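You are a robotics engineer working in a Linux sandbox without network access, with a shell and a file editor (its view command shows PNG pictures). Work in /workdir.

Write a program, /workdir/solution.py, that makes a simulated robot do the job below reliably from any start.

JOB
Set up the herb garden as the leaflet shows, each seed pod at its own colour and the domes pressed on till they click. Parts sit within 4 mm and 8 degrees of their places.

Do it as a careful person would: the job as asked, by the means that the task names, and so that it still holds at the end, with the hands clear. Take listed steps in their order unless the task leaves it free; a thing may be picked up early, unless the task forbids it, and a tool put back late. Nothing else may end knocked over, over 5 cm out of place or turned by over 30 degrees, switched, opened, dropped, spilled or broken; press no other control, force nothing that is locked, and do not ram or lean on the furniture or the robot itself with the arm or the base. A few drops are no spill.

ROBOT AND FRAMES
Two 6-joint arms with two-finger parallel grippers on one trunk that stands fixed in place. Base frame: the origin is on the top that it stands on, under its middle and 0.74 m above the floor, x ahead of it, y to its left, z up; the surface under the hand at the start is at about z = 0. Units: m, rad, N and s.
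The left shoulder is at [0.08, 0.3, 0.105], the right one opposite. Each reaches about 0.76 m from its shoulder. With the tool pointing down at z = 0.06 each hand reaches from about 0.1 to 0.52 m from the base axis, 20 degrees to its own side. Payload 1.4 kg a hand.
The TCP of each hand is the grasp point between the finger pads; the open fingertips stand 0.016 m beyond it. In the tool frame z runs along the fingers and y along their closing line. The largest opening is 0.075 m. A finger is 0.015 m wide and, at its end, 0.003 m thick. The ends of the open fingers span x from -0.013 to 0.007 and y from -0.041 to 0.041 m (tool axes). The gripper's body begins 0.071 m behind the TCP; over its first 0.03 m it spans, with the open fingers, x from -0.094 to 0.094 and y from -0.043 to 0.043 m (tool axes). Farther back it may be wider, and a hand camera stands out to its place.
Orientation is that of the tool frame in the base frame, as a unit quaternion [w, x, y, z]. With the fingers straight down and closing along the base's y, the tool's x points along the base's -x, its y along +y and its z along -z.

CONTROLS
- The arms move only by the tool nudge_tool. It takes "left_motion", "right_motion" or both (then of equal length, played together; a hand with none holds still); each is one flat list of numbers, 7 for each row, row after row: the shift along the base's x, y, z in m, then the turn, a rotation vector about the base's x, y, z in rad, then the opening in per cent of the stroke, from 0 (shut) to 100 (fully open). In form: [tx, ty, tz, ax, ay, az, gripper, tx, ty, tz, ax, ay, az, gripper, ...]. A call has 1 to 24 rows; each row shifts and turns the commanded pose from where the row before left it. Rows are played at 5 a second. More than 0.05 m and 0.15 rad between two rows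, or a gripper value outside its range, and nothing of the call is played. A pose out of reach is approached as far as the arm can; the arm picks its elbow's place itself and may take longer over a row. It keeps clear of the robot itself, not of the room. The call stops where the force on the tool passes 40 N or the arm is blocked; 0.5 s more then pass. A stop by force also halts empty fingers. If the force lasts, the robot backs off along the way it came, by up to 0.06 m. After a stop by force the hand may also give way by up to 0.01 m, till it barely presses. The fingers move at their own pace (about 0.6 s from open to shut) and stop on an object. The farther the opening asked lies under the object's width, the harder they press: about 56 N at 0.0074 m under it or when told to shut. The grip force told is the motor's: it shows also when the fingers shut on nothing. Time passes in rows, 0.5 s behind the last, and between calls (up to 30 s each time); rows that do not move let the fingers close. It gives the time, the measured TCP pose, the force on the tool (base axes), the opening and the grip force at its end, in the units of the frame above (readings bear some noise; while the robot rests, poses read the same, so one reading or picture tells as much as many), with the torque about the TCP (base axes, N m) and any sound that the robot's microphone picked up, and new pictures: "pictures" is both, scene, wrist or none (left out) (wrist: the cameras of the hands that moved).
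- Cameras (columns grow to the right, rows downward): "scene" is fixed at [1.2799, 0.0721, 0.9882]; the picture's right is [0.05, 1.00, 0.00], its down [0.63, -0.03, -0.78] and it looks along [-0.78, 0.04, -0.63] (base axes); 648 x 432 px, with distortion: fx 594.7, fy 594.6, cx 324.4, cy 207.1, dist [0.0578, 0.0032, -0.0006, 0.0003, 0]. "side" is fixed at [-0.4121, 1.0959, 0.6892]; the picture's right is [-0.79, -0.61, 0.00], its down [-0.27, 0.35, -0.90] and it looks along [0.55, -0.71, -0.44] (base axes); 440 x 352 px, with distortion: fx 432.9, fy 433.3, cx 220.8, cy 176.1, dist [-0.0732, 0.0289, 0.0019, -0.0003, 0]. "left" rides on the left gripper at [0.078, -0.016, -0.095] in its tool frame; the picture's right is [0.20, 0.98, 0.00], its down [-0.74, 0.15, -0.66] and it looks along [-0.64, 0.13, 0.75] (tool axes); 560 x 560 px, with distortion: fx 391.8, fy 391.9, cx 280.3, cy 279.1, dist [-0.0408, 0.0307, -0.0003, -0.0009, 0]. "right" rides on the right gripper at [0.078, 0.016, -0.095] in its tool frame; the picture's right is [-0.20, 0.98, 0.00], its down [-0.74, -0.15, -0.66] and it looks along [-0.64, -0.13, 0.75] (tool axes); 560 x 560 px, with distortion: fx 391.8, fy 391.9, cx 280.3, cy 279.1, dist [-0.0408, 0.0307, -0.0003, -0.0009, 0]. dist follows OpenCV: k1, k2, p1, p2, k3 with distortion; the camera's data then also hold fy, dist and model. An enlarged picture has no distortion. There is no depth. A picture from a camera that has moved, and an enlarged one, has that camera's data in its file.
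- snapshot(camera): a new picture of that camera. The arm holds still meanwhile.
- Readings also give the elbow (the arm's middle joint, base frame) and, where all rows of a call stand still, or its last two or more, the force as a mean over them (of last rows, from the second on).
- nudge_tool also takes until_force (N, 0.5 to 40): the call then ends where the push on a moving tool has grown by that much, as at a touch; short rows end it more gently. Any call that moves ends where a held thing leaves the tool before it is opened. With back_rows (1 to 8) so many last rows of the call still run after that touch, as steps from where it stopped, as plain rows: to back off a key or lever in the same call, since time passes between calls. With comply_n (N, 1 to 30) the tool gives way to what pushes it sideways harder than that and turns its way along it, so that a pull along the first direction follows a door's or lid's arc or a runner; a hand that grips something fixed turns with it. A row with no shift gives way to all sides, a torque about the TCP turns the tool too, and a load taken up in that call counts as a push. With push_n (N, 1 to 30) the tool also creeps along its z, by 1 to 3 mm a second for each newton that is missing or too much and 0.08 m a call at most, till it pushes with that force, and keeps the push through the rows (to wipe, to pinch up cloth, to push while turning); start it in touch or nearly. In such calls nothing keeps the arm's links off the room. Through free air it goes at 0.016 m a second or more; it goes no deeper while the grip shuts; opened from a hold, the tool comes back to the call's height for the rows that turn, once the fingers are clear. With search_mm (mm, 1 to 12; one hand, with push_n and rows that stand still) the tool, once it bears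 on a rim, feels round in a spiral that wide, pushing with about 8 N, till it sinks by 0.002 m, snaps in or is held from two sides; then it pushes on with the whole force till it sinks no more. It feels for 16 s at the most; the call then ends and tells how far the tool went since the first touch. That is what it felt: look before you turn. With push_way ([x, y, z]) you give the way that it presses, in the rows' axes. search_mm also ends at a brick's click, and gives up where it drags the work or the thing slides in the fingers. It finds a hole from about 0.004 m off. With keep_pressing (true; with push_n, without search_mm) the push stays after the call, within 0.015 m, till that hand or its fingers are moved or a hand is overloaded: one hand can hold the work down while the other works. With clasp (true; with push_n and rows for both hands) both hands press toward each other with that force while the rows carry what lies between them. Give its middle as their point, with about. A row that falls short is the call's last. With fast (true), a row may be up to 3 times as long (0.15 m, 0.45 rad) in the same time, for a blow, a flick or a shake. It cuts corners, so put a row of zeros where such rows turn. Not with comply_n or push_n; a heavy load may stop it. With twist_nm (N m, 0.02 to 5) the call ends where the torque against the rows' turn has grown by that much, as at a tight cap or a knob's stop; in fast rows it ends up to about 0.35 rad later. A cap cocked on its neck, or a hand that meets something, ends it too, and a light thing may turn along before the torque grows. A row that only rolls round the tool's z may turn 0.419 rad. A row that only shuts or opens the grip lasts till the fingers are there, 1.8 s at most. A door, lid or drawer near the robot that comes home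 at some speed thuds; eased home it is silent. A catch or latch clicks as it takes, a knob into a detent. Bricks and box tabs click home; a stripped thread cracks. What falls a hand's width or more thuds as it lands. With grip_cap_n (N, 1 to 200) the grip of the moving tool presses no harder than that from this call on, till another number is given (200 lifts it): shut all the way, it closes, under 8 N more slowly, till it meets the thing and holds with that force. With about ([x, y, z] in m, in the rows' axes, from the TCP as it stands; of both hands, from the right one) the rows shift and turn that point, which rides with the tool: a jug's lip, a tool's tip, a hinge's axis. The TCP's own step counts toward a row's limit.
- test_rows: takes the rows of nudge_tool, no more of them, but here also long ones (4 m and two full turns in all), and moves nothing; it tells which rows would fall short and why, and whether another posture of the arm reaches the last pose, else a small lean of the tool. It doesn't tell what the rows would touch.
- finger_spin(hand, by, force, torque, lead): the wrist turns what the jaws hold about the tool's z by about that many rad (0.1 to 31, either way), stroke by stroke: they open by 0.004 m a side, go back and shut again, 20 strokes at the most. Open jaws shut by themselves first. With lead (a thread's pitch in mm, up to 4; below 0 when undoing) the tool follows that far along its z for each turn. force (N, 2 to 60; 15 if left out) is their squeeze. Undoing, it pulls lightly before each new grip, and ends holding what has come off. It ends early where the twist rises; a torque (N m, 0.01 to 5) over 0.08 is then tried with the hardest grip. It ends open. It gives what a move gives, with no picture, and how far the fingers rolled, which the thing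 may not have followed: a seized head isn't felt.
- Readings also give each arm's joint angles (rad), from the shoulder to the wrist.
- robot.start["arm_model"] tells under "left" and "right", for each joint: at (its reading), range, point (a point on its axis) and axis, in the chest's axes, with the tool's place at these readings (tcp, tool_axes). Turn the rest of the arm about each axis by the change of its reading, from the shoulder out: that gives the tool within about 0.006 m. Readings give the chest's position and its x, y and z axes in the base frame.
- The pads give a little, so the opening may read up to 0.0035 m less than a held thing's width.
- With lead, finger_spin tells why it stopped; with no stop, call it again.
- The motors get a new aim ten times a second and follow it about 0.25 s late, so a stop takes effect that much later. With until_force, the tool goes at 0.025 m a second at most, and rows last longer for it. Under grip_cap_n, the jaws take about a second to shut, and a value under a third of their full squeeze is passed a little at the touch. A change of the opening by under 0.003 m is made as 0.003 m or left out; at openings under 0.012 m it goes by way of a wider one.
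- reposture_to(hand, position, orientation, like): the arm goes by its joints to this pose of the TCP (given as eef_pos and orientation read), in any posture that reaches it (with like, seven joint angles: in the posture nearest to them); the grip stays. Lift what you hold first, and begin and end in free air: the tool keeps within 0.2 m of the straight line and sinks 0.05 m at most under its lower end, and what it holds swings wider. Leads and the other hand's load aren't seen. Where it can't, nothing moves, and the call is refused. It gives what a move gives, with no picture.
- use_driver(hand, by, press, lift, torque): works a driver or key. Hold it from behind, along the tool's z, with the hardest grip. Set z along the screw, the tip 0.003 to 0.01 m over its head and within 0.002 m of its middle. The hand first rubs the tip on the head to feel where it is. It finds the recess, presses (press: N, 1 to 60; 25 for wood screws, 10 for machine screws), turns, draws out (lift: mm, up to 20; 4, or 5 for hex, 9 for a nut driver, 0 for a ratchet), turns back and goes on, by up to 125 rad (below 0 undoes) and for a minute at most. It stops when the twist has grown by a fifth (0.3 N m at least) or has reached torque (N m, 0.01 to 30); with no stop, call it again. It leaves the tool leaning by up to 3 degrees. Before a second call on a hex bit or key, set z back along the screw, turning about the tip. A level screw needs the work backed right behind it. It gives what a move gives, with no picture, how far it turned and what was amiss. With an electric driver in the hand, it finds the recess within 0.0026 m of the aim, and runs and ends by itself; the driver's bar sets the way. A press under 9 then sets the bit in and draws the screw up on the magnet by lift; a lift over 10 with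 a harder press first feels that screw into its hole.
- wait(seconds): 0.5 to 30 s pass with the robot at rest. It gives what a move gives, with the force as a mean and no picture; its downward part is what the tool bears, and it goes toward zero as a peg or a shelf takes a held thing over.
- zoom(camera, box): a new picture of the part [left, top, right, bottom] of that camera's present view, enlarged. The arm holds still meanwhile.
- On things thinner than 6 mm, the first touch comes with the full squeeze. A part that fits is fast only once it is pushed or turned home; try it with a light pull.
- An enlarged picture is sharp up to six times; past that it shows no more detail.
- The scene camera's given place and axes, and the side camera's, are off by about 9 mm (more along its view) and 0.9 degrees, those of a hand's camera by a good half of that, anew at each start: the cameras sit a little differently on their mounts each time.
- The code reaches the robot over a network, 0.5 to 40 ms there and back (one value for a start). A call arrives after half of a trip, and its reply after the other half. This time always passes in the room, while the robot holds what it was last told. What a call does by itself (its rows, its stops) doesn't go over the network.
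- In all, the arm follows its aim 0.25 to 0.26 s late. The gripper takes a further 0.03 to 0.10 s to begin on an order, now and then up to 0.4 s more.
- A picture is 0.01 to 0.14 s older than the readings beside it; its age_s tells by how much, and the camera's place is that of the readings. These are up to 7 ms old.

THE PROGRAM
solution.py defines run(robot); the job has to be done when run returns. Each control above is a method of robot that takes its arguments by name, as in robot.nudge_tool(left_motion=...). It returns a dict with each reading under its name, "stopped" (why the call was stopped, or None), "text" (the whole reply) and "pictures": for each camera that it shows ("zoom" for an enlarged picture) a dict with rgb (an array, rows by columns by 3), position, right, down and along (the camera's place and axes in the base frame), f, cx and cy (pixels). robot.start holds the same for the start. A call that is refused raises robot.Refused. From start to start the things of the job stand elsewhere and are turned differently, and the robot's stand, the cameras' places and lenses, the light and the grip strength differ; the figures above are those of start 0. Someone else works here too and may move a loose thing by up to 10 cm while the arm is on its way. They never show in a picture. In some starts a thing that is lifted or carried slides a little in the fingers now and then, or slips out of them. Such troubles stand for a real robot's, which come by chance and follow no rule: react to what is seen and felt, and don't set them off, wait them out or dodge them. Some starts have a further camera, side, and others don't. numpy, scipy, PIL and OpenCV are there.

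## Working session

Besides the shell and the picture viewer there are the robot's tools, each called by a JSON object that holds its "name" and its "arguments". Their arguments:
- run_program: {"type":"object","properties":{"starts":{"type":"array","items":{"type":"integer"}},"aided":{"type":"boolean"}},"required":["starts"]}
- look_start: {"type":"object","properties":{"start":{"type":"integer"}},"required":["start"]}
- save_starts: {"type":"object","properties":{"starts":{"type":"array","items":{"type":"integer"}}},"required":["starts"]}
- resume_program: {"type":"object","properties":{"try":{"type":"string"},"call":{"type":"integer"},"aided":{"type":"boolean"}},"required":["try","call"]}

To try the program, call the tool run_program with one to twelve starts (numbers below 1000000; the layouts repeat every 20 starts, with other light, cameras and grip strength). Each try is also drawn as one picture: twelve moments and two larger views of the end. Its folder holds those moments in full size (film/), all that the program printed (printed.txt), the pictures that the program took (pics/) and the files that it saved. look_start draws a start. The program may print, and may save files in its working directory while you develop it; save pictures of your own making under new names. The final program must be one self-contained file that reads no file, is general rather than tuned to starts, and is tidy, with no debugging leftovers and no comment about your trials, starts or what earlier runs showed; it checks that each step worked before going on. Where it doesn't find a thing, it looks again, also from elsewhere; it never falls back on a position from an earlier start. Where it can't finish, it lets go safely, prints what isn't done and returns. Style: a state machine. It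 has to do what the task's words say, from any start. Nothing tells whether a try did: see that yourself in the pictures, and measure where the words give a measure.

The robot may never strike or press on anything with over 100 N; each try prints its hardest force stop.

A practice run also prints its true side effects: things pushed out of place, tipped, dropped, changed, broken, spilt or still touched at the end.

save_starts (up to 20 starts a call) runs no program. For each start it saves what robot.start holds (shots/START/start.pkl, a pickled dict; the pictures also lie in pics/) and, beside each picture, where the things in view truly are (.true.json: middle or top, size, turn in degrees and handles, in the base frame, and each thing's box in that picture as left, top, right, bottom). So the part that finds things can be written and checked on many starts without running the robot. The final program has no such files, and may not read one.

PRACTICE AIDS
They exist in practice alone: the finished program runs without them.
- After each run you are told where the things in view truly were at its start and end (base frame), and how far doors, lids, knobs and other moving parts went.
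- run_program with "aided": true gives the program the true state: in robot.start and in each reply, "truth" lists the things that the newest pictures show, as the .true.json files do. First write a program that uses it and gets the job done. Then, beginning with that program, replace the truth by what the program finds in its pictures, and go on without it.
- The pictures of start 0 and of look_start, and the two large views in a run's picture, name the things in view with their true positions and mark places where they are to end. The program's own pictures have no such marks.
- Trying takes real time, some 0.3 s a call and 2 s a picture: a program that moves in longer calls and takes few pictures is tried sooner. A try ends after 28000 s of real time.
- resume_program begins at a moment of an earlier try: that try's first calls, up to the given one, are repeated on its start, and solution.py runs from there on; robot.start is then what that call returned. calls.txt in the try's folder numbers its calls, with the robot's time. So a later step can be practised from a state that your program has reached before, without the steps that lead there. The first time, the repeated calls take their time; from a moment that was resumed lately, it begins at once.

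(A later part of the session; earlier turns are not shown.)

```bash
cd /workdir; cat src/c_filter.py src/d_vision.py
```

```text
# ----------------------------------------------------------------------------------------------
# What is believed about the world: a tree of frames whose links are unknowns of one Kalman filter.

class Unknown:
    """Six uncertain numbers: a pose, or the offsets of an arm's joints."""

    def __init__(self, value):
        self.value = value

    def corrected(self, value, step):
        self.value = value + step if value.ndim == 1 else value @ exp(step)


class Filter:
    def __init__(self):
        self.unknowns, self.cov = [], np.zeros((0, 0))

    def slot(self, unknown):
        start = 6 * self.unknowns.index(unknown)
        return slice(start, start + 6)

    def add(self, value, sigma):
        self.unknowns.append(Unknown(value))
        self.cov = np.pad(self.cov, (0, 6))
        self.loosen(self.unknowns[-1], sigma)
        return self.unknowns[-1]

    def remove(self, unknown):
        slot = self.slot(unknown)
        self.cov = np.delete(np.delete(self.cov, slot, 0), slot, 1)
        self.unknowns.remove(unknown)

    def loosen(self, unknown, sigma, keep=1.0):
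        """Adds doubt to an unknown; keep below 1 also forgets part of what was learnt about it."""
        slot = self.slot(unknown)
        self.cov[slot] *= keep
        self.cov[:, slot] *= keep
        self.cov[slot, slot] += np.diag(np.square(sigma))

    def values(self):
        return [unknown.value for unknown in self.unknowns]

    def state(self):
        return self.values(), self.cov.copy()

    def restore(self, state):
        self.assume(state[0], np.zeros(len(state[1])))
        self.cov = state[1].copy()

    def assume(self, values, step):
        for unknown, value, part in zip(self.unknowns, values, step.reshape(-1, 6)):
            unknown.corrected(value, part)

    def measure(self, jacobian, residual, sigma):
        reach = self.cov @ jacobian.T
        gain = reach @ np.linalg.inv(jacobian @ reach + np.diag(np.square(sigma)))
        self.assume(self.values(), gain @ residual)
        self.shrink(gain @ reach.T)

    def shrink(self, amount):
        self.cov = self.cov - (amount + amount.T) / 2


class Frame:
    """A pose that hangs on its parent's by an unknown."""

    def __init__(self, belief, parent, link):
        self.belief, self.parent, self.link = belief, parent, link

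    def parent_pose(self):
        return self.parent.pose() if self.parent else np.eye(4)

    def pose(self):
        return self.parent_pose() @ self.link.value

    def twists(self):
        return adjoint(self.pose())

    def jacobian(self):
        """How the pose moves, as a twist in the world, with the filter's unknowns."""
        result = self.parent.jacobian() if self.parent else np.zeros((6, len(self.belief.cov)))
        result[:, self.belief.slot(self.link)] += self.twists()
        return result

    def jacobian_from(self, other):
        """How the pose moves relative to another frame, as a twist in its own axes."""
        return adjoint(inverse(self.pose())) @ (self.jacobian() - (other.jacobian() if other else 0))

    def hang_on(self, parent):
        """Changes the parent and leaves the pose and all that is known about it as they are."""
        belief, slot, rows = self.belief, self.belief.slot(self.link), self.jacobian_from(parent)
        belief.cov[slot] = rows @ belief.cov
        belief.cov[:, slot] = belief.cov @ rows.T
        place, self.parent = self.pose(), parent
        self.link.value = inverse(self.parent_pose()) @ place

    def put(self, parent, local, sigma):
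        """Starts anew at a pose relative to a parent."""
        self.parent, self.link.value = parent, local
        self.belief.loosen(self.link, sigma, keep=0.0)

    def pin(self, other, local, sigma, axes=np.eye(4)):
        """Takes it as measured that the pose relative to another frame is this one; axes lead to those of sigma."""
        relative = inverse(other.pose()) @ self.pose() if other else self.pose()
        self.belief.measure(adjoint(axes) @ self.jacobian_from(other), adjoint(axes) @ log(inverse(relative) @ local), sigma)

    def hangs_on(self, other):
        return self is other or (self.parent is not None and self.parent.hangs_on(other))


class JointFrame(Frame):
    """The tool on an arm's foot, at joint readings that are off by unknown offsets."""

    def __init__(self, belief, parent, link, side, joints):
        super().__init__(belief, parent, link)
        self.side, self.joints = side, joints

    def pose(self):
        return self.parent_pose() @ forward(self.side, self.joints + self.link.value)[0]

    def twists(self):
        return adjoint(self.parent_pose()) @ joint_twists(self.side, self.joints + self.link.value)


@dataclass(eq=False)
class Thing:
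    kind: str
    shape: Shape
    frame: Frame
    found: bool = False

    def points(self):
        return apply(self.frame.pose(), self.shape.points())

    def middle(self):
        return apply(self.frame.pose(), self.shape.extent()[0])


class Solids:
    """Convex solids in the world, for lines of sight and for clearance."""

    def __init__(self, placed_shapes):
        solids = [planes @ inverse(place) for place, shape in placed_shapes for planes in shape.solids]
        solids = solids or [np.array([[0, 0, 1.0, 1.0]])]
        self.planes = np.vstack(solids)
        self.starts = np.cumsum([0] + [len(planes) for planes in solids[:-1]])

    def heights(self, points):
        return points @ self.planes[:, :3].T + self.planes[:, 3]

    def distance(self, points):
        return np.maximum.reduceat(self.heights(points), self.starts, axis=1).min(1)

    def hide(self, eye, points, grown):
        """Whether the solids, grown by so much, lie between the eye and each point."""
        height = self.heights(points) - grown
        slope = self.heights(eye) - grown - height
        crossing = -height / np.where(np.abs(slope) < 1e-12, 1e-12, slope)
        enter = np.maximum.reduceat(np.where(slope < 0, crossing, 0), self.starts, axis=1)
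        leave = np.minimum.reduceat(np.where(slope < 0, 1, crossing), self.starts, axis=1)
        return (np.maximum(enter, 0) < np.minimum(leave, 1)).any(1)


# ----------------------------------------------------------------------------------------------
# Pictures, and fitting shapes to them.

# Red against blue, green against both, the tolerance of these, and the range of log brightness.
COLOURS = {
    "green": (-0.05, 0.69, 0.28, 4.0, 6.0), "purple": (-0.23, -0.58, 0.2, 4.0, 6.0),
    "yellow": (1.25, 0.54, 0.26, 4.2, 6.0), "pink": (0.32, -0.45, 0.18, 4.3, 6.0),
    "blue": (-0.85, 0.08, 0.35, 4.0, 6.0), "white": (0.04, 0.02, 0.2, 4.7, 6.0),
    "slate": (-0.1, 0.01, 0.22, 4.2, 5.35), "black": (-0.02, 0.0, 0.25, 3.0, 4.9),
}
COLOUR_NAMES = [*COLOURS, "label", "not white"]
DIRECTIONS = 8
BLURS = np.array([1.0, 2.0, 4.0, 7.0])
HALF_CONTRAST = 0.035
RANDOM = np.random.default_rng(0)


class View:
    """A picture, the frame of its camera, and the robot's solids at that moment."""

    def __init__(self, picture, camera, robot_solids):
        self.rgb, self.camera, self.robot_solids = picture["rgb"], camera, robot_solids
        self.focal = np.array([picture["f"], picture.get("fy", picture["f"])])
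        self.centre = np.array([picture["cx"], picture["cy"]])
        self.distortion = np.array(picture.get("dist", np.zeros(5)), float)
        self.size = np.array(self.rgb.shape[1::-1])
        red, green, blue = cv2.split(cv2.GaussianBlur(np.log(self.rgb.astype(np.float32) + 25), (0, 0), 0.8))
        self.tones = np.dstack([(red + green + blue) / 3, 1.3 * (red - blue), 1.5 * green - 0.75 * (red + blue)])
        self.maps, self.covered = {}, None

    def project(self, points):
        """Pixels of points that are given in the camera's axes."""
        depth = np.maximum(points[..., 2], MM)
        x, y = np.clip(points[..., 0] / depth, -1.3, 1.3), np.clip(points[..., 1] / depth, -1.3, 1.3)
        k1, k2, p1, p2, k3 = self.distortion
        r = x * x + y * y
        radial = 1 + r * (k1 + r * (k2 + r * k3))
        return np.stack([x * radial + 2 * p1 * x * y + p2 * (r + 2 * x * x),
                         y * radial + p1 * (r + 2 * y * y) + 2 * p2 * x * y], -1) * self.focal + self.centre

    def inside(self, pixels, border=4):
        return ((pixels > border) & (pixels < self.size - 1 - border)).all(-1)

    def box(self, point, radius):
        """The part of the picture that shows a ball at a point in the camera's axes; None if that is most of it."""
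        half = np.maximum(self.focal[0] * radius / max(point[2], MM), self.size[1] / 12) * self.size / self.size[1]
        if half[1] > 0.4 * self.size[1]:
            return None
        middle = np.clip(self.project(point), half, self.size - half)
        return [int(v) for v in (*(middle - half), *(middle + half))]

    def shows(self, pixels):
        """Whether these pixels lie in the picture and are not taken up by the robot."""
        if self.covered is None:
            grid = np.stack(np.meshgrid(*(np.arange(2, n + 2, 4) for n in self.size)), -1)
            camera, slopes = self.camera.pose(), (grid.reshape(-1, 2) - self.centre) / self.focal
            rays = np.column_stack([slopes, np.ones(len(slopes))]) @ camera[:3, :3].T
            ends = camera[:3, 3] + rays * (camera[2, 3] - 0.03) / np.maximum(-rays[:, 2:], 0.05)
            self.covered = self.robot_solids.hide(camera[:3, 3], ends, 2 * MM).reshape(grid.shape[:2])
        column, row = (np.clip(pixels[..., k], 0, self.size[k] - 1).astype(np.int32) // 4 for k in (0, 1))
        return self.inside(pixels) & ~self.covered[row, column]

    def edge_maps(self):
        dx, dy = (cv2.Sobel(self.tones, cv2.CV_32F, *order) / 8 for order in ((1, 0), (0, 1)))
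        xx, xy, yy = (dx * dx).sum(2), (dx * dy).sum(2), (dy * dy).sum(2)
        angles = np.arange(DIRECTIONS, dtype=np.float32) * np.pi / DIRECTIONS
        along = [np.sqrt(np.abs(c * c * xx + 2 * c * s * xy + s * s * yy)) for c, s in zip(np.cos(angles), np.sin(angles))]
        strengths = [np.maximum(along[k] - 1.3 * along[k - DIRECTIONS // 2], 0) for k in range(DIRECTIONS)]
        return [strength / (strength + HALF_CONTRAST) for strength in strengths]

    def colour_maps(self):
        """How well each pixel matches each colour; a strong colour may show deeper or paler than it is listed."""
        (light, a, b), maps = cv2.split(self.tones), []
        for a0, b0, tolerance, low, high in COLOURS.values():
            depth = math.hypot(a0, b0)
            scale = np.maximum(np.hypot(a, b) / depth, 0.75) if depth > 0.4 else 1
            maps.append(np.exp(-((a / scale - a0) ** 2 + (b / scale - b0) ** 2) / (2 * tolerance ** 2))
                        * np.clip(np.minimum(light - low, high - light) / 0.3 + 0.5, 0, 1))
        return maps + [np.max(maps[:len(POD_COLOURS)], axis=0), 1 - maps[COLOUR_NAMES.index("white")]]

    def evidence(self, layers, pixels, blur):
        """From 0 to 1: an edge of some direction, or a colour, near these pixels."""
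        blur = BLURS[np.abs(np.log(BLURS / max(blur, 0.1))).argmin()]
        if not self.maps:
            self.maps[0] = [(layer * 255).astype(np.uint8) for layer in self.edge_maps() + self.colour_maps()]
        if blur not in self.maps:
            disc = cv2.getStructuringElement(cv2.MORPH_ELLIPSE, (2 * int(blur / 2) + 1,) * 2)
            self.maps[blur] = np.array([cv2.GaussianBlur(cv2.dilate(layer, disc), (0, 0), 0.7 * blur)
                                        for layer in self.maps[0]])
        column, row = (np.clip(pixels[..., k] + 0.5, 0, self.size[k] - 1).astype(np.int32) for k in (0, 1))
        return self.maps[blur][layers, row, column] * np.float32(1 / 255)

    def nearest_edges(self, pixels, normals, reach):
        """For each point the offset along its normal to the most likely edge, and how clear that is."""
        span = int(np.ceil(reach)) + 1
        steps = np.arange(-span - 1, span + 2)
        lines = pixels[:, None] + steps[:, None] * normals[:, None]
        tangents = normals[:, None, ::-1] * [1, -1]
        profile = sum(cv2.remap(self.tones, (lines + k * tangents).astype(np.float32), None, cv2.INTER_LINEAR,
                                borderMode=cv2.BORDER_REPLICATE) for k in (-2, 0, 2)) / 3
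        slope = np.linalg.norm(profile[:, 2:] - profile[:, :-2], axis=2) / 2
        before, here, after = slope[:, :-2], slope[:, 1:-1], slope[:, 2:]
        clarity = (here >= after) * (here > before) * (here > 0.01) * here / (here + HALF_CONTRAST)
        offsets = steps[2:-2] + np.clip((before - after) / np.minimum(2 * (before - 2 * here + after), -1e-9), -0.5, 0.5)
        best = np.arange(len(pixels)), (clarity * np.exp(-0.5 * (offsets / (0.6 * reach)) ** 2)).argmax(1)
        return offsets[best], clarity[best]


def direction_layers(tangents):
    return np.round(np.arctan2(-tangents[..., 0], tangents[..., 1]) * DIRECTIONS / np.pi).astype(int) % DIRECTIONS


def colour_layers(shape):
    return DIRECTIONS + np.array([COLOUR_NAMES.index(colour) for colour in shape.colours], int)


class Sight:
    """One thing as one view should show it. slack is how far its picture lies off the filter's pose."""

    def __init__(self, view, thing):
        self.view, self.thing, self.slack = view, thing, np.zeros(6)
        self.shown = self.spots_shown = None

    def relative(self):
        return inverse(self.view.camera.pose()) @ self.thing.frame.pose() @ exp(self.slack)

    def choose_points(self, solids):
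        """Notes which points of the shape are in plain view."""
        view, shape, relative = self.view, self.thing.shape, self.relative()
        camera, eye = view.camera.pose(), inverse(relative)[:3, 3]
        points, _, weights = shape.outline(eye)
        seen = apply(relative, np.vstack([points, shape.spots[:, :3]]))
        shown = np.r_[weights > 0, shape.facing(eye)] & (seen[:, 2] > 0.03) & view.inside(view.project(seen))
        total = max(weights.sum(), 1e-9)
        if shown.any():
            world = apply(camera @ relative @ exp(-self.slack) @ inverse(relative), seen[shown])
            hidden = solids.hide(camera[:3, 3], world, -0.7 * MM)
            if self.thing.kind != "gripper":
                hidden |= view.robot_solids.hide(camera[:3, 3], apply(camera, seen[shown]), 0.5 * MM)
            shown[shown] = ~hidden
        self.shown, self.spots_shown = np.flatnonzero(shown[:len(points)]), np.flatnonzero(shown[len(points):])
        self.amount = weights[self.shown].sum()
        self.share = self.amount / total

    def project(self):
        """Pixels of the shown edge points and spots, and how they move with a twist of the thing."""
        view, shape, relative = self.view, self.thing.shape, self.relative()
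        points, tangents, self.weights = (a[self.shown] for a in shape.outline(inverse(relative)[:3, 3]))
        count, points = len(points), np.vstack([points, shape.spots[self.spots_shown, :3]])
        seen = apply(relative, points)
        self.pixels = view.project(seen)
        slopes = np.stack([view.project(seen + 1e-5 * axis) - self.pixels for axis in relative[:3, :3].T], -1) / 1e-5
        self.motion = np.concatenate([slopes, np.cross(points[:, None], slopes)], -1)
        tangents = unit(np.einsum("nij,nj->ni", slopes[:count], tangents))
        self.normals = tangents[:, ::-1] * [1, -1]
        self.layers = np.r_[direction_layers(tangents), colour_layers(shape)[self.spots_shown]]
        self.tolerance = np.hypot(0.6, 0.3 * MM * view.focal[0] / np.median(seen[:, 2]))

    def match(self, reach):
        count = len(self.shown)
        self.offsets, self.clarity = self.view.nearest_edges(self.pixels[:count], self.normals, reach * self.tolerance)
        self.rows = np.einsum("ni,nij->nj", self.normals, self.motion[:count])

    def normal_equations(self, step):
        misfit = (self.offsets - self.rows @ step) / self.tolerance
        weights = self.weights * self.clarity / (1 + misfit ** 2) / (1.5 * self.tolerance) ** 2
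        return (self.rows.T * weights) @ self.rows, (self.rows.T * weights) @ self.offsets

    def support(self):
        """From 0 to 1: how well the edges, and how well the colours, are borne out."""
        count = len(self.shown)
        evidence = self.view.evidence(self.layers, self.pixels, 1.0)
        hits = np.exp(-0.5 * (self.offsets / self.tolerance) ** 2) * (self.clarity > 0) * np.minimum(evidence[:count] / 0.3, 1)
        return hits @ self.weights / max(self.weights.sum(), 1e-9), evidence[count:].mean() if len(evidence) > count + 2 else 1.0

    def pixels_of(self, points):
        return self.view.project(apply(self.relative(), points))

    def borne_out(self):
        edges, colours = self.support()
        return edges > 0.62 or (edges > 0.3 and colours > 0.15)


def search(sights, roots):
    """Finds where the sights lie within their doubt; roots turn standard normal numbers into their twists.

    Returns the best such numbers and the directions among them that were searched."""
    view = sights[0].view
    motion = np.concatenate([sight.motion @ root for sight, root in zip(sights, roots)])
    pixels, layers = (np.concatenate([getattr(sight, name) for sight in sights]) for name in ("pixels", "layers"))
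    weights = np.concatenate([np.r_[sight.weights, np.full(len(sight.spots_shown), 1.5)] for sight in sights])
    picked = RANDOM.permutation(len(pixels))[:500]
    motion, pixels, layers, weights = motion[picked], pixels[picked], layers[picked], weights[picked] / weights[picked].sum()
    _, sizes, ways = np.linalg.svd((motion * np.sqrt(weights)[:, None, None]).reshape(-1, motion.shape[2]), full_matrices=False)
    tolerance = np.mean([sight.tolerance for sight in sights])
    count = min(6, int((sizes > 0.6 * tolerance).sum()))
    if not count:
        return np.zeros(motion.shape[2]), ways[:0]
    sizes, ways = sizes[:count], ways[:count]
    motion = (motion @ ways.T).reshape(-1, count).astype(np.float32)
    blur = np.clip(sizes[0] / 4, tolerance, BLURS[-1])
    samples = RANDOM.normal(0, 1.4, (2500 if sizes[0] > 8 * tolerance else 700, count))
    for _ in range(3 + int(np.log(blur / tolerance) / np.log(1.4))):
        moved = pixels.astype(np.float32) + (samples.astype(np.float32) @ motion.T).reshape(len(samples), -1, 2)
        scores = view.evidence(layers, moved, blur) @ weights - 0.002 * (samples ** 2).sum(1)
        best = samples[np.argsort(-scores)[:30]]
        children = np.repeat(best, 15, 0)
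        samples = np.vstack([best, children + RANDOM.normal(size=children.shape) * np.minimum(0.7 * blur / sizes, 0.7)])
        blur = max(blur / 1.4, 0.7 * tolerance)
    return best[0] @ ways, ways


class Fit:
    """Fits things to a view and corrects the filter by those that the picture bears out."""

    SLACK = spread(0.12, 0.12)

    def __init__(self, belief, view, things, others=()):
        self.belief, self.view = belief, view
        self.bystanders = [thing for thing in (*things, *others) if not thing.shape.clear and thing.kind != "gripper"]
        self.prior, self.step = belief.values(), np.zeros(len(belief.cov))
        self.sights = [Sight(view, thing) for thing in things]
        self.seen, self.missed = {}, {}
        self.choose_points()
        if self.sights:
            self.locate()
            self.choose_points()
        for reach in (4, 3):
            self.refine(reach)
        self.drop_unsupported()
        for reach in (3, 2.5):
            self.refine(reach)
        self.seen = {sight.thing: sight for sight in self.sights}
        if self.sights:
            belief.shrink(self.gained)
        else:
            belief.assume(self.prior, 0 * self.step)

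    def support(self, thing):
        return self.seen[thing].support()[0] if thing in self.seen else 0.0

    def tint(self, thing):
        return self.seen[thing].support()[1] if thing in self.seen else 0.0

    def share(self, thing):
        """How much of the thing's outline should be in plain view."""
        sight = self.seen.get(thing) or self.missed.get(thing)
        return sight.share if sight else 0.0

    def choose_points(self):
        solids = Solids([(thing.frame.pose(), thing.shape) for thing in self.bystanders])
        for sight in self.sights:
            sight.choose_points(solids)
        self.sights = [sight for sight in self.sights if sight.amount > 12 and sight.share > 0.08]

    def linearised(self):
        jacobian = np.vstack([sight.thing.frame.jacobian_from(self.view.camera) for sight in self.sights])
        reach = self.belief.cov @ jacobian.T
        return jacobian, reach, np.tile(self.SLACK ** 2, len(self.sights))

    def locate(self):
        """A coarse search: first for all things together, then for each one within what doubt is left."""
        jacobian, reach, _ = self.linearised()
        variances, axes = np.linalg.eigh(jacobian @ reach)
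        keep = variances > 1e-12
        roots = (axes[:, keep] * np.sqrt(variances[keep])).reshape(len(self.sights), 6, -1)
        for sight in self.sights:
            sight.project()
        best, ways = search(self.sights, roots)
        self.step = reach @ (axes[:, keep] / np.sqrt(variances[keep])) @ best
        self.belief.assume(self.prior, self.step)
        for sight, root in zip(self.sights, roots):
            rest = root - 0.9 * root @ ways.T @ ways
            sight.project()
            sight.slack = rest @ search([sight], [rest])[0]

    def refine(self, reach_in_tolerances):
        if not self.sights:
            return
        for sight in self.sights:
            sight.project()
            sight.match(reach_in_tolerances)
        jacobian, reach, slack = self.linearised()
        doubt = jacobian @ reach + np.diag(slack)
        start = jacobian @ self.step + np.concatenate([sight.slack for sight in self.sights])
        size, change = len(start), np.zeros(len(start))
        information, pull = np.zeros((size, size)), np.zeros(size)
        for _ in range(5):
            for k, sight in zip(range(0, size, 6), self.sights):
                information[k:k + 6, k:k + 6], pull[k:k + 6] = sight.normal_equations(change[k:k + 6])
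            system = np.eye(size) + information @ doubt
            weights = np.linalg.solve(system, information @ start + pull)
            change = doubt @ weights - start
        self.step, self.gained = reach @ weights, reach @ np.linalg.solve(system, information) @ reach.T
        self.belief.assume(self.prior, self.step)
        for sight, part in zip(self.sights, (slack * weights).reshape(-1, 6)):
            sight.slack = part

    def drop_unsupported(self):
        for sight in self.sights:
            sight.project()
            sight.match(2.5)
        self.missed = {sight.thing: sight for sight in self.sights if not sight.borne_out()}
        self.sights = [sight for sight in self.sights if sight.thing not in self.missed]


class Scan:
    """Searches a view for a shape that rests in some attitude. A place is a row of x, y, z and heading."""

    def __init__(self, shape, view, rest, headings):
        self.shape, self.view, self.rest, self.headings = shape, view, rest, headings
        self.camera = view.camera.pose()
        points = apply(rest, shape.points())
        self.middle, self.radius = shape.extent()
        self.swing = np.hypot(*points[:, :2].T).max()
        self.step = np.clip(self.radius / 8, 6 * MM, 12 * MM)

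    def pose(self, place):
        return pose(place[:3], rot(Z, place[3])) @ self.rest

    def score(self, places, shape, blur, edges=True):
        """From 0 to 1 for each place. Every colour of the shape has to be there, and so has its outline."""
        if len(places) > 4000:
            parts = np.array_split(places, len(places) // 4000 + 1)
            return np.concatenate([self.score(part, shape, blur, edges) for part in parts])
        view, turns = self.view, Rotation.from_rotvec(places[:, 3:] * Z).as_matrix()
        axes = (turns @ self.rest[:3, :3]).transpose(0, 2, 1) @ self.camera[:3, :3]
        offsets = apply(inverse(self.camera), places[:, :3] + turns @ self.rest[:3, 3])[:, None]
        eyes = -(offsets @ axes.transpose(0, 2, 1))[:, 0]
        blur *= view.focal[0] / np.median(np.linalg.norm(eyes - self.middle, axis=1))
        layers = colour_layers(shape)
        groups = (layers[:, None] == np.unique(layers)).astype(float)
        pixels = view.project(shape.spots[:, :3] @ axes + offsets)
        shown = shape.facing(eyes) & view.shows(pixels)
        tint = (((view.evidence(layers, pixels, blur / 2) * shown) @ groups + 0.3) / (shown @ groups + 1)).prod(1)
        if not edges:
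            return tint
        points, tangents, weights = shape.outline(eyes)
        seen, tangents = points @ axes + offsets, tangents @ axes
        tangents = tangents[..., :2] * seen[..., 2:] - seen[..., :2] * tangents[..., 2:]
        pixels = view.project(seen)
        shown = weights * view.shows(pixels) / np.maximum(weights.sum(1, keepdims=True), 1e-9)
        outline = (view.evidence(direction_layers(tangents), pixels, blur) * shown).sum(1) / (shown.sum(1) + 0.3)
        return outline * tint ** (0.5 / max(groups.shape[1], 1))

    def places(self, low, high):
        """A grid of the places between two corners that lie in the picture."""
        heights = np.unique(low[2] + (high[2] - low[2]) * np.array([0.2, 0.8]))
        grid = np.stack(np.meshgrid(*(np.arange(low[k], high[k], self.step) for k in (0, 1)), heights), -1).reshape(-1, 3)
        seen = apply(inverse(self.camera), grid + Z * apply(self.rest, self.middle)[2])
        grid = grid[(seen[:, 2] > 0.05) & self.view.inside(self.view.project(seen))]
        turns = np.arange(0, self.headings, min(1.3 * self.step / self.swing, 30 * DEG)) if self.headings else np.zeros(1)
        return np.column_stack([np.repeat(grid, len(turns), 0), np.tile(turns - self.headings / 2, len(grid))])

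    def best(self, low, high, taken, count):
        """The most likely poses between two corners, clear of the solids that are taken, with their scores."""
        places, step = self.places(low, high), self.step
        if not len(places):
            return []
        rough = self.score(places, self.shape.thinned(20), step, edges=not len(self.shape.spots))
        places = places[np.argsort(-rough)[:2500]]
        scale, seeds = np.array([1, 1, 0, self.swing]), []
        for place in places[np.argsort(-self.score(places, self.shape.thinned(70), 0.6 * step))[:400]]:
            apart = all(np.linalg.norm((place - seed) * scale) > 3.5 * step for seed in seeds)
            if apart and taken.distance(apply(self.pose(place), self.middle)[None])[0] > 4 * MM:
                seeds.append(place)
            if len(seeds) == count:
                break
        return [self.polish(seed, low[2], high[2]) for seed in seeds]

    def polish(self, place, lowest, highest):
        best, score = place[None], 0.0
        scale = np.array([1, 1, 1.3, bool(self.headings) / min(self.swing, 0.1)])
        for size in self.step * np.array([0.7, 0.45, 0.3, 0.2]):
            places = np.repeat(best, 96 // len(best), 0)
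            places = np.vstack([best, places + RANDOM.normal(size=places.shape) * size * scale])
            places[:, 2] = np.clip(places[:, 2], lowest, highest)
            scores = self.score(places, self.shape.thinned(130), max(0.7 * size, self.radius / 50))
            best, score = places[np.argsort(-scores)[:6]], scores.max()
        return score, self.pose(best[0])
```

```bash
cd /workdir; cat src/e_arm.py src/f_plan.py
```

```text
# ----------------------------------------------------------------------------------------------
# The arms.

HAND_TRANSIENT = spread(0.7, 0.22)
FRICTION_LAG = np.array([0.3, 0.9, 0.5, 0.4, 0.42, 0.42]) * DEG
STIFFNESS = np.array([95, 95, 95, 25, 25, 25])    # N m per rad
FULL_WIDTH = 75 * MM
WIND_UP = 10 * MM


class Trouble(Exception):
    """Something has not gone as planned."""


class Slipped(Trouble):
    """The held part has left the fingers."""


class Blocked(Trouble):
    """The arm was stopped, or cannot get where it should go."""


class Unseen(Trouble):
    """A thing is not where it was."""


def camera_pose(picture):
    u, _, v = np.linalg.svd(np.column_stack([picture["right"], picture["down"], picture["along"]]))
    return pose(picture["position"], u @ v)


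def camera_mount(side):
    return camera_pose({"position": (0.078, -0.016 * side, -0.095), "right": (0.2016 * side, 0.9795, 0),
                        "down": (-0.7393, 0.1522 * side, -0.6559), "along": (-0.6425, 0.1322 * side, 0.7548)})


class Arm:
    """An arm's frames in the filter, and its motion in joint readings."""

    def __init__(self, name, belief, reply):
        self.name, self.side, self.belief = name, SIDES[name], belief

        def link(parent, value, sigma):
            return Frame(belief, parent, belief.add(value, sigma))

        self.foot = link(None, foot(self.side), spread((6, 6, 4), 0.7))
        offsets = belief.add(np.zeros(6), np.array([1, 1.5, 1.5, 2.5, 2.5, 2.5]) * DEG)
        self.chain = JointFrame(belief, self.foot, offsets, self.side, np.zeros(6))
        self.flange = link(self.chain, np.eye(4), spread(1.5, 0.5))
        self.hand = link(self.flange, np.eye(4), HAND_TRANSIENT)
        self.camera = link(self.hand, camera_mount(self.side), spread((3.2, 3.2, 5.5), 0.25))
        self.chain.joints = np.delete(reply[name + "_joint angles"], 2)
        self.read(reply)
        self.opening, self.held, self.least_width = FULL_WIDTH, None, 0.0
        self.command, self.way = self.joints, np.zeros(6)

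    @property
    def joints(self):
        return self.chain.joints

    def read(self, reply):
        """Takes the readings over; the tool's position refines the coarsely rounded joint angles."""
        q = np.delete(reply[self.name + "_joint angles"], 2)
        slopes = tool_slopes(self.side, q)
        miss = reply[self.name + "_eef_pos"] - (foot(self.side) @ forward(self.side, q)[0])[:3, 3]
        q = q + slopes.T @ np.linalg.solve(slopes @ slopes.T + 0.1 * np.eye(3), miss)
        moved = np.abs(q - self.joints).max()
        if moved > 0.15 * DEG:
            keep = 0.9 * np.exp(-moved / (25 * DEG))
            self.hand.link.value = exp(keep * log(self.hand.link.value))
            self.belief.loosen(self.hand.link, HAND_TRANSIENT * np.sqrt(1 - keep ** 2), keep)
        self.chain.joints = q
        self.width, self.force = reply[self.name + "_width"], np.array(reply[self.name + "_wrist_force"])

    def tool_at(self, q):
        """Where the tool truly is at these readings."""
        return self.foot.pose() @ forward(self.side, q + self.chain.link.value)[0] @ self.tool_error()

    def tool_error(self):
        return self.flange.link.value @ self.hand.link.value

    def joints_for(self, tool):
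        """The readings at which the tool truly is at this pose, or None."""
        q = backward(self.side, inverse(self.foot.pose()) @ tool @ inverse(self.tool_error()))
        return None if q is None else q - self.chain.link.value

    def placed_shapes(self, q, whole=True):
        """The solids of the hand at these readings and, if the whole arm is wanted, of its links and camera."""
        hand = self.tool_at(q)
        placed = [(hand, gripper_shape(self.width))]
        if whole:
            links, corners = Shape(), np.vstack([np.eye(3), -np.eye(3)])
            points = forward(self.side, q + self.chain.link.value)[1][:5] / MM
            for start, end in zip(points, points[1:]):
                links.solid(np.vstack([start + 62 * corners, end + 62 * corners]))
            rod = apply(inverse(self.foot.pose()) @ hand, np.array([(86, -18 * self.side, -104), (0, 0, -140)]) * MM) / MM
            links.solid(np.vstack([rod[0] + 25 * corners, rod[1] + 10 * corners]))
            placed.append((self.foot.pose(), links))
        return placed

    def balls(self, q, opening):
        """Centres and radii of balls that cover the hand and forearm at these readings, and the hand's gap to the upper arm."""
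        centres, radii = hand_balls(self.side, round(opening, 3))
        centres = apply(self.tool_at(q), centres)
        shoulder, elbow, wrist = apply(self.foot.pose(), forward(self.side, q + self.chain.link.value)[1][1:4])
        along = np.clip((centres - shoulder) @ (elbow - shoulder) / UPPER_ARM ** 2, -0.4, 1)
        gap = (np.linalg.norm(centres - shoulder - along[:, None] * (elbow - shoulder), axis=1) - radii).min() - 44 * MM
        links = [wrist + (elbow - wrist) * share for share in (0, 0.3, 0.6)]
        return np.vstack([centres, links]), np.r_[radii, [45 * MM] * 3], gap


@functools.lru_cache(maxsize=None)
def hand_balls(side, opening):
    half = opening / MM / 2
    finger = [(4, 1.7, 14.7, 2.2), (-5.5, 1.7, 12.5, 2.2), *((x, 2.7, 3, 3) for x in (4, -5, -14)),
              *((x, 4, -11, 4.5) for x in (3, -7, -16, -25)), *((x, 7, -27, 8) for x in (-1, -18, -35)),
              *((x, 11, -45, 12) for x in (-5, -27, -50))]
    balls = [(x, g * (half + y), z, r) for x, y, z, r in finger for g in (1, -1)]
    balls += [(x, g * (half + 20), -72, 22) for x in (-70, -38, -6) for g in (-1, -0.33, 0.33, 1)]
    balls += [(-44, 0, -120, 42), (-44, 0, -175, 45), (86, -18 * side, -104, 21), (45, -10 * side, -122, 14)]
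    balls = np.array(balls) * MM
    return balls[:, :3], balls[:, 3]


class Rig:
    """The robot's controls: moves that allow for the joints' friction, and pictures."""

    def __init__(self, robot, belief):
        self.robot, self.belief = robot, belief
        self.arms = [Arm(name, belief, robot.start) for name in SIDES]
        self.fixed = {name: Frame(belief, None, belief.add(camera_pose(picture), spread((7, 7, 14), 0.7)))
                      for name, picture in robot.start["pictures"].items() if name not in SIDES}
        self.lenses = {name: View(picture, None, None) for name, picture in robot.start["pictures"].items()}
        self.reply, self.clicks = robot.start, 0

    def other(self, arm):
        return self.arms[1 - self.arms.index(arm)]

    def call(self, control, **arguments):
        try:
            reply = getattr(self.robot, control)(**arguments)
        except self.robot.Refused as refusal:
            for arm in self.arms:
                arm.command = arm.joints
            raise Blocked from refusal
        self.clicks += any(sound in str(reply.get("heard")) for sound in ("snap", "click"))
        return reply

    def send(self, arm, commands, **options):
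        """Sends joint commands as the rows of one call. Returns whether they were all played."""
        rows, before = [], forward(arm.side, arm.command)[0]
        for arm.command in commands:
            after = forward(arm.side, arm.command)[0]
            rows += [*(after - before)[:3, 3], *rotvec(after[:3, :3] @ before[:3, :3].T), 100 * arm.opening / FULL_WIDTH]
            before = after
        self.reply = self.call("nudge_tool", **{arm.name + "_motion": [float(v) for v in rows]}, **options)
        for each in self.arms:
            each.read(self.reply)
        if self.reply["stopped"]:
            arm.command, arm.way = arm.joints, np.zeros(6)
        return not self.reply["stopped"]

    def play(self, arm, commands, **options):
        """Plays any number of joint commands and minds the held part. Returns False where an expected touch ends them."""
        commands = [q for a, b in zip([arm.command, *commands], commands) for q in joint_path(arm.side, a, b, 0.045, 0.135)]
        played = all(self.send(arm, commands[k:k + 24], **options) for k in range(0, len(commands), 24))
        if arm.held and not played:
            self.send(arm, [arm.command] * 4)
        if arm.held and arm.width < arm.least_width:
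            raise Slipped
        if not played and not {"until_force", "push_n"} & set(options):
            raise Blocked
        return played

    def follow(self, arm, path, **options):
        """Leads the joint readings along a path; each command lies ahead by the friction's lag.

        Rows are relative, so in free air the next ones also make up for what is left of the way."""
        commands, before, run = [], arm.joints, np.zeros(6)
        for q in path:
            way = np.where(np.abs(q - before) > 0.02 * DEG, np.sign(q - before), arm.way)
            run = np.where(way == arm.way, run, 0) + np.abs(q - before)
            arm.way, before = way, q
            commands.append(q + way * FRICTION_LAG)
        played = self.play(arm, commands + commands[-1:], **options)
        if "until_force" not in options:
            left = path[-1] - arm.joints
            arm.command = arm.command - left + np.clip(left, -DEG, DEG) * np.where(run > 0.3 * DEG, 0.2, 0.6)
        return played

    def sweep(self, arm, *stops):
        """Moves by the joints through some waypoints, easing in and out."""
        path = [arm.joints]
        for stop in stops:
            path += joint_path(arm.side, path[-1], stop, 0.0044, 0.015)
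        count = len(path) // 5 + 2
        shares = (1 - np.cos(np.pi * np.arange(1, count + 1) / count)) / 2
        self.follow(arm, [path[round(share * (len(path) - 1))] for share in shares])

    def glide(self, arm, tool, step=8 * MM, **options):
        """Moves the tool along a straight line, as far as the arm reaches."""
        start = arm.hand.pose()
        travel, turn = (tool - start)[:3, 3], rotvec(tool[:3, :3] @ start[:3, :3].T)
        count = int(max(np.linalg.norm(travel) / step, np.linalg.norm(turn) / 0.06)) + 1
        path = [arm.joints_for(pose(start[:3, 3] + travel * k / count, rot(unit(turn), np.linalg.norm(turn) * k / count) @ start[:3, :3]))
                for k in range(1, count + 1)]
        path = list(itertools.takewhile(lambda q: margin(q) > 0.015, path))
        if path:
            self.follow(arm, path, **options)

    def settle(self, arm, tool, onward, point, tolerance):
        """Brings a point that rides with the tool to its goal, with the joints wound up for going onward."""
        goal, ahead = (arm.joints_for(pose(onward * length) @ tool) for length in (0, WIND_UP))
        if min(margin(goal), margin(ahead)) < 0:
            raise Blocked
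        back = goal - np.where(ahead > goal, 1, -1) * np.maximum(np.abs(ahead - goal), 0.45 * DEG)
        back = np.clip(back, JOINTS_LOW + 0.01, JOINTS_HIGH - 0.01)
        for _ in range(4):
            self.follow(arm, joint_path(arm.side, arm.joints, back, 0.008, 0.05) + [back, (back + goal) / 2, goal, goal])
            miss = apply(arm.hand.pose(), point) - apply(tool, point)
            if np.linalg.norm(np.cross(miss, onward)) < tolerance and abs(miss @ onward) < 2 * MM:
                break

    def withdraw(self, arm, tool):
        """Glides to a pose, and once more if the arm falls short of it."""
        for _ in range(2):
            if np.linalg.norm((tool - arm.hand.pose())[:3, 3]) > 5 * MM:
                self.glide(arm, tool)

    def press(self, arm, force, seconds=2.4, **options):
        """Pushes down with a force, which stays until it is eased."""
        self.play(arm, [arm.command] * round(5 * seconds), push_n=force, push_way=[0.0, 0.0, -1.0], **options)
        arm.command = arm.joints

    def ease(self, arm):
        """Takes the downward push off the soft joints."""
        for _ in range(3):
            give = arm.force[2] * (tool_slopes(arm.side, arm.joints)[2] ** 2 / STIFFNESS).sum()
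            sunk = backward(arm.side, raised(forward(arm.side, arm.joints)[0], -min(give, 40 * MM)))
            if arm.force[2] < 4 or sunk is None:
                break
            arm.command = sunk
            self.play(arm, [(sunk + arm.joints) / 2, arm.joints, arm.joints])
        arm.command, arm.way = arm.joints, np.zeros(6)

    def open_to(self, arm, opening, force=None):
        arm.opening = float(np.clip(opening, 0, FULL_WIDTH))
        options = {"grip_cap_n": force} if force else {}
        self.play(arm, [arm.command] * (5 if force else 2), **options)

    def view(self, name, around=None, radius=0.0, keep=False):
        """A new picture, enlarged around a point if one is given. A kept view stays valid after the arm moves."""
        arm = next((arm for arm in self.arms if arm.name == name), None)
        camera = arm.camera if arm else self.fixed[name]
        box = None if around is None else self.lenses[name].box(apply(inverse(camera.pose()), around), radius)
        reply = self.call("zoom", camera=name, box=box) if box else self.call("snapshot", camera=name)
        if arm and keep:
            chain = JointFrame(self.belief, arm.foot, arm.chain.link, arm.side, arm.joints)
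            hand = Frame(self.belief, Frame(self.belief, chain, arm.flange.link), self.belief.add(np.eye(4), HAND_TRANSIENT))
            camera = Frame(self.belief, hand, arm.camera.link)
        solids = Solids([placed for each in self.arms for placed in each.placed_shapes(each.joints, each is not arm)])
        return View(reply["pictures"]["zoom" if box else name], camera, solids)

    def forget(self, view):
        if view.camera.parent and all(view.camera is not arm.camera for arm in self.arms):
            self.belief.remove(view.camera.parent.link)


def joint_path(side, start, goal, step, turn):
    """Even steps of the joints, none of which shifts or turns the tool by much more than is given."""
    tools = [forward(side, start + (goal - start) * k / 6)[0] for k in range(7)]
    size = max(max(np.linalg.norm((b - a)[:3, 3]) / step, np.linalg.norm(rotvec(b[:3, :3] @ a[:3, :3].T)) / turn)
               for a, b in zip(tools, tools[1:]))
    count = int(6 * size) + 1
    return [start + (goal - start) * k / count for k in range(1, count + 1)]


# ----------------------------------------------------------------------------------------------
# Where the arms may go.

PAD = np.array([-1.5, 0, 12]) * MM    # the middle of the pads, in tool axes
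FINGERTIP = np.array([5.95, 0, 16.9]) * MM
STANDOFF = 40 * MM
LIFT = 22 * MM
PLAY = 14 * MM       # by which the fingers open wider than a part


class Room:
    """The space that is free for one arm: clear of the things, the table and the other arm."""

    def __init__(self, arm, things, other_shapes, floor=20 * MM):
        self.arm, self.floor = arm, floor
        things = [thing for thing in things if thing is not arm.held]
        self.solids = Solids([(thing.frame.pose(), thing.shape) for thing in things])
        self.other = Solids(other_shapes)
        self.farthest = max([thing.frame.pose()[0, 3] for thing in things] + [0.46])
        self.load = np.zeros((0, 3))
        if arm.held:
            self.load = apply(inverse(arm.hand.pose()) @ arm.held.frame.pose(), arm.held.shape.points())

    def clearance(self, q, opening, loaded=False):
        centres, radii, own_gap = self.arm.balls(q, opening)
        if loaded:
            centres = np.vstack([centres, apply(self.arm.tool_at(q), self.load)])
            radii = np.r_[radii, np.zeros(len(self.load))]
        # The leaflet leans behind the parts, and a mast stands between the arms.
        behind = self.farthest + 0.065 + 0.35 * centres[:, 2] - centres[:, 0]
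        mast = np.hypot(centres[:, 0], centres[:, 1]) - 0.06
        gaps = [self.solids.distance(centres), self.other.distance(centres) - 15 * MM, centres[:, 2] - self.floor, behind, mast]
        return min((np.min(gaps, axis=0) - radii).min(), 2 * own_gap)

    def climb(self, q, height):
        """Waypoints that lift the tool to a height: straight up while the arm reaches, then tilting and drawing in."""
        tool, path, effort = self.arm.tool_at(q), [q], 0
        out = unit((tool - self.arm.foot.pose())[:3, 3] * [1, 1, 0])
        lifts = list(np.arange(height - tool[2, 3], 0, -20 * MM))
        while lifts and effort < 30:
            place = tool[:3, 3] + Z * lifts[-1] - out * effort * 3 * MM
            lifted = self.arm.joints_for(pose(place, rot(np.cross(out, Z), effort * 1.5 * DEG) @ tool[:3, :3]))
            if margin(lifted) > 0.05:
                path.append(lifted)
                lifts.pop()
            else:
                effort += 1
        return path

    def route(self, goal):
        """The legs of a way up, across and down to a goal, at the height that is clearest for its length."""
        arm, options = self.arm, []
        opening = max(arm.opening, arm.width)
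        for height in (0, 0.12, 0.15, 0.175, 0.2, 0.23, 0.26, 0.3, 0.34):
            up, down = self.climb(arm.joints, height), self.climb(goal, height)[::-1]
            stops = up + down
            gaps = np.array([self.clearance(q, opening, True) for a, b in zip(stops, stops[1:])
                             for q in joint_path(arm.side, a, b, 0.012, 0.07)])
            cost = (np.maximum(1 - gaps / (30 * MM), 0) ** 3 + 0.003).sum()
            options.append((cost, height, [leg for leg in (up[1:], down[:1], down[1:]) if leg]))
        return min(options)[2]

    def lookout(self, point, distance, roll):
        """Joints from which the hand's camera looks down on a point, which lies in the free half of its picture."""
        arm, options = self.arm, []
        toward = point - arm.foot.pose()[:3, 3]
        grid = itertools.product((-20, 0, 20), range(0, 51, 5), range(-90, 91, 30), (0.7, 0.85, 1, 1.2, 1.4, 1.7))
        for turn, tilt, spin, scale in grid:
            rotation = pointing(np.arctan2(toward[1], toward[0]) + turn * DEG, tilt * DEG) @ rot(Z, spin * DEG)
            tool = pose(rotation=rotation)
            tool[:3, 3] = point - apply(tool @ arm.camera.link.value, unit((0, -0.33, 1)) * distance * scale)
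            q = arm.joints_for(tool)
            if margin(q) > 0.08 and np.linalg.norm((tool - arm.foot.pose())[:2, 3]) > 0.14:
                cost = abs(turn) / 80 + tilt / 25 + abs(spin - roll / DEG) / 60 + 2 * abs(np.log(scale))
                options.append((cost, len(options), q))
        return next((q for *_, q in sorted(options) if self.clearance(q, FULL_WIDTH, True) > 20 * MM), None)

    def effort(self, tool, opening, rise):
        """How awkward it is to work at a pose, to back off from it and to rise from it; inf where it can't be done."""
        joints = [self.arm.joints_for(place) for place in (tool, raised(tool, rise), backed(tool, STANDOFF))]
        slack = min(margin(q) for q in joints)
        if slack < 0.06:
            return np.inf
        gap = min(self.clearance(q, opening) for q in joints)
        if gap < 1 * MM:
            return np.inf
        return 0.06 / min(slack, 0.4) + 6 * MM / min(gap, 12 * MM) + 0.25 * abs(joints[0][5]) + 0.5 * abs(joints[0][4] - np.pi / 2)


def backed(tool, distance):
    return tool @ pose(-distance * Z)


def parking(arm):
    out = 35 * DEG * arm.side
    return backward(arm.side, pose(rot(Z, out) @ (0.24, 0, 0.25), pointing(out, 25 * DEG)))


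@dataclass
class Plan:
    cost: float
    arm: Arm
    grip: Grip
    tool: np.ndarray    # the tool in the part's frame
    goal: np.ndarray    # where the part is to go
    hover: float


def plan_transfer(rooms, spec, start, goal, hover, whim=0.0):
    """The easiest way for one of the arms to take a part at its start and bring it to its goal, or None.

    whim blurs the costs, so that a second attempt need not repeat the first."""
    best, itself = None, Solids([(np.eye(4), spec.shape)])
    for tilt, grip, room in itertools.product(np.arange(0, 76, 5) * DEG, spec.grips, rooms):
        base, opening = tilt / (20 * DEG), grip.width * MM + PLAY
        if best and best.cost < base + 1.5:
            break
        middle = np.array(grip.point) * MM + Z * ((FINGERTIP - PAD) @ (np.sin(tilt), 0, np.cos(tilt)))
        tools = [pose(middle, pointing(azimuth * DEG, tilt)) @ pose(-PAD) for azimuth in grip.azimuths]
        centres, radii = hand_balls(room.arm.side, opening)
        takes = [room.effort(start @ tool, opening, LIFT) if (itself.distance(apply(tool, centres)) > radii).all() else np.inf
                 for tool in tools]
        if min(takes) == np.inf:
            continue
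        puts = [room.effort(goal @ tool, opening, hover) for tool in tools]
        takes, puts = (costs + whim * RANDOM.random(len(tools)) for costs in (takes, puts))
        for i, j in itertools.product(range(len(tools)), repeat=2):
            turn = (grip.azimuths[j] - grip.azimuths[i]) * DEG
            cost = base + takes[i] + puts[j]
            if cost < (best.cost if best else np.inf) and spec.turnable(turn):
                best = Plan(cost, room.arm, grip, tools[i], goal @ pose(rotation=rot(Z, turn)), hover)
    return best


def plan_press(rooms, point):
    """The arm and the tool's rotation, as upright as may be, for pressing a point with the shut fingertips."""
    options = []
    for room, tilt, azimuth in itertools.product(rooms, np.arange(-10, 61, 5) * DEG, np.arange(-90, 91, 15) * DEG):
        rotation = pointing(azimuth, tilt)
        cost = room.effort(pose(point + 10 * MM * Z, rotation) @ pose(-FINGERTIP), 0.0, 15 * MM)
        options.append((cost + abs(tilt + 5 * DEG) / (10 * DEG), len(options), room.arm, rotation))
    return min(options)[2:]


def plan_staging(rooms, spec, start, goal, hover, spots):
    """The first leg of a way by one of some flat spots, where the part is set down turned and taken anew, or None."""
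    best, middle = None, apply(start, np.array(spec.grips[0].point) * MM)
    lowest = apply(start, spec.shape.points())[:, 2].min()
    for spot, turn in itertools.product(spots, np.arange(-180, 180, 30) * DEG):
        stage = pose(spot) @ pose(rotation=rot(Z, turn)) @ pose(-np.r_[middle[:2], lowest]) @ start
        if rooms[0].solids.distance(apply(stage, spec.shape.points())).min() < 8 * MM:
            continue
        second = plan_transfer(rooms, spec, stage, goal, hover)
        first = second and plan_transfer(rooms, spec, start, stage, LIFT)
        if first and (best is None or first.cost + second.cost + abs(turn) < best[0]):
            best = first.cost + second.cost + abs(turn), first
```

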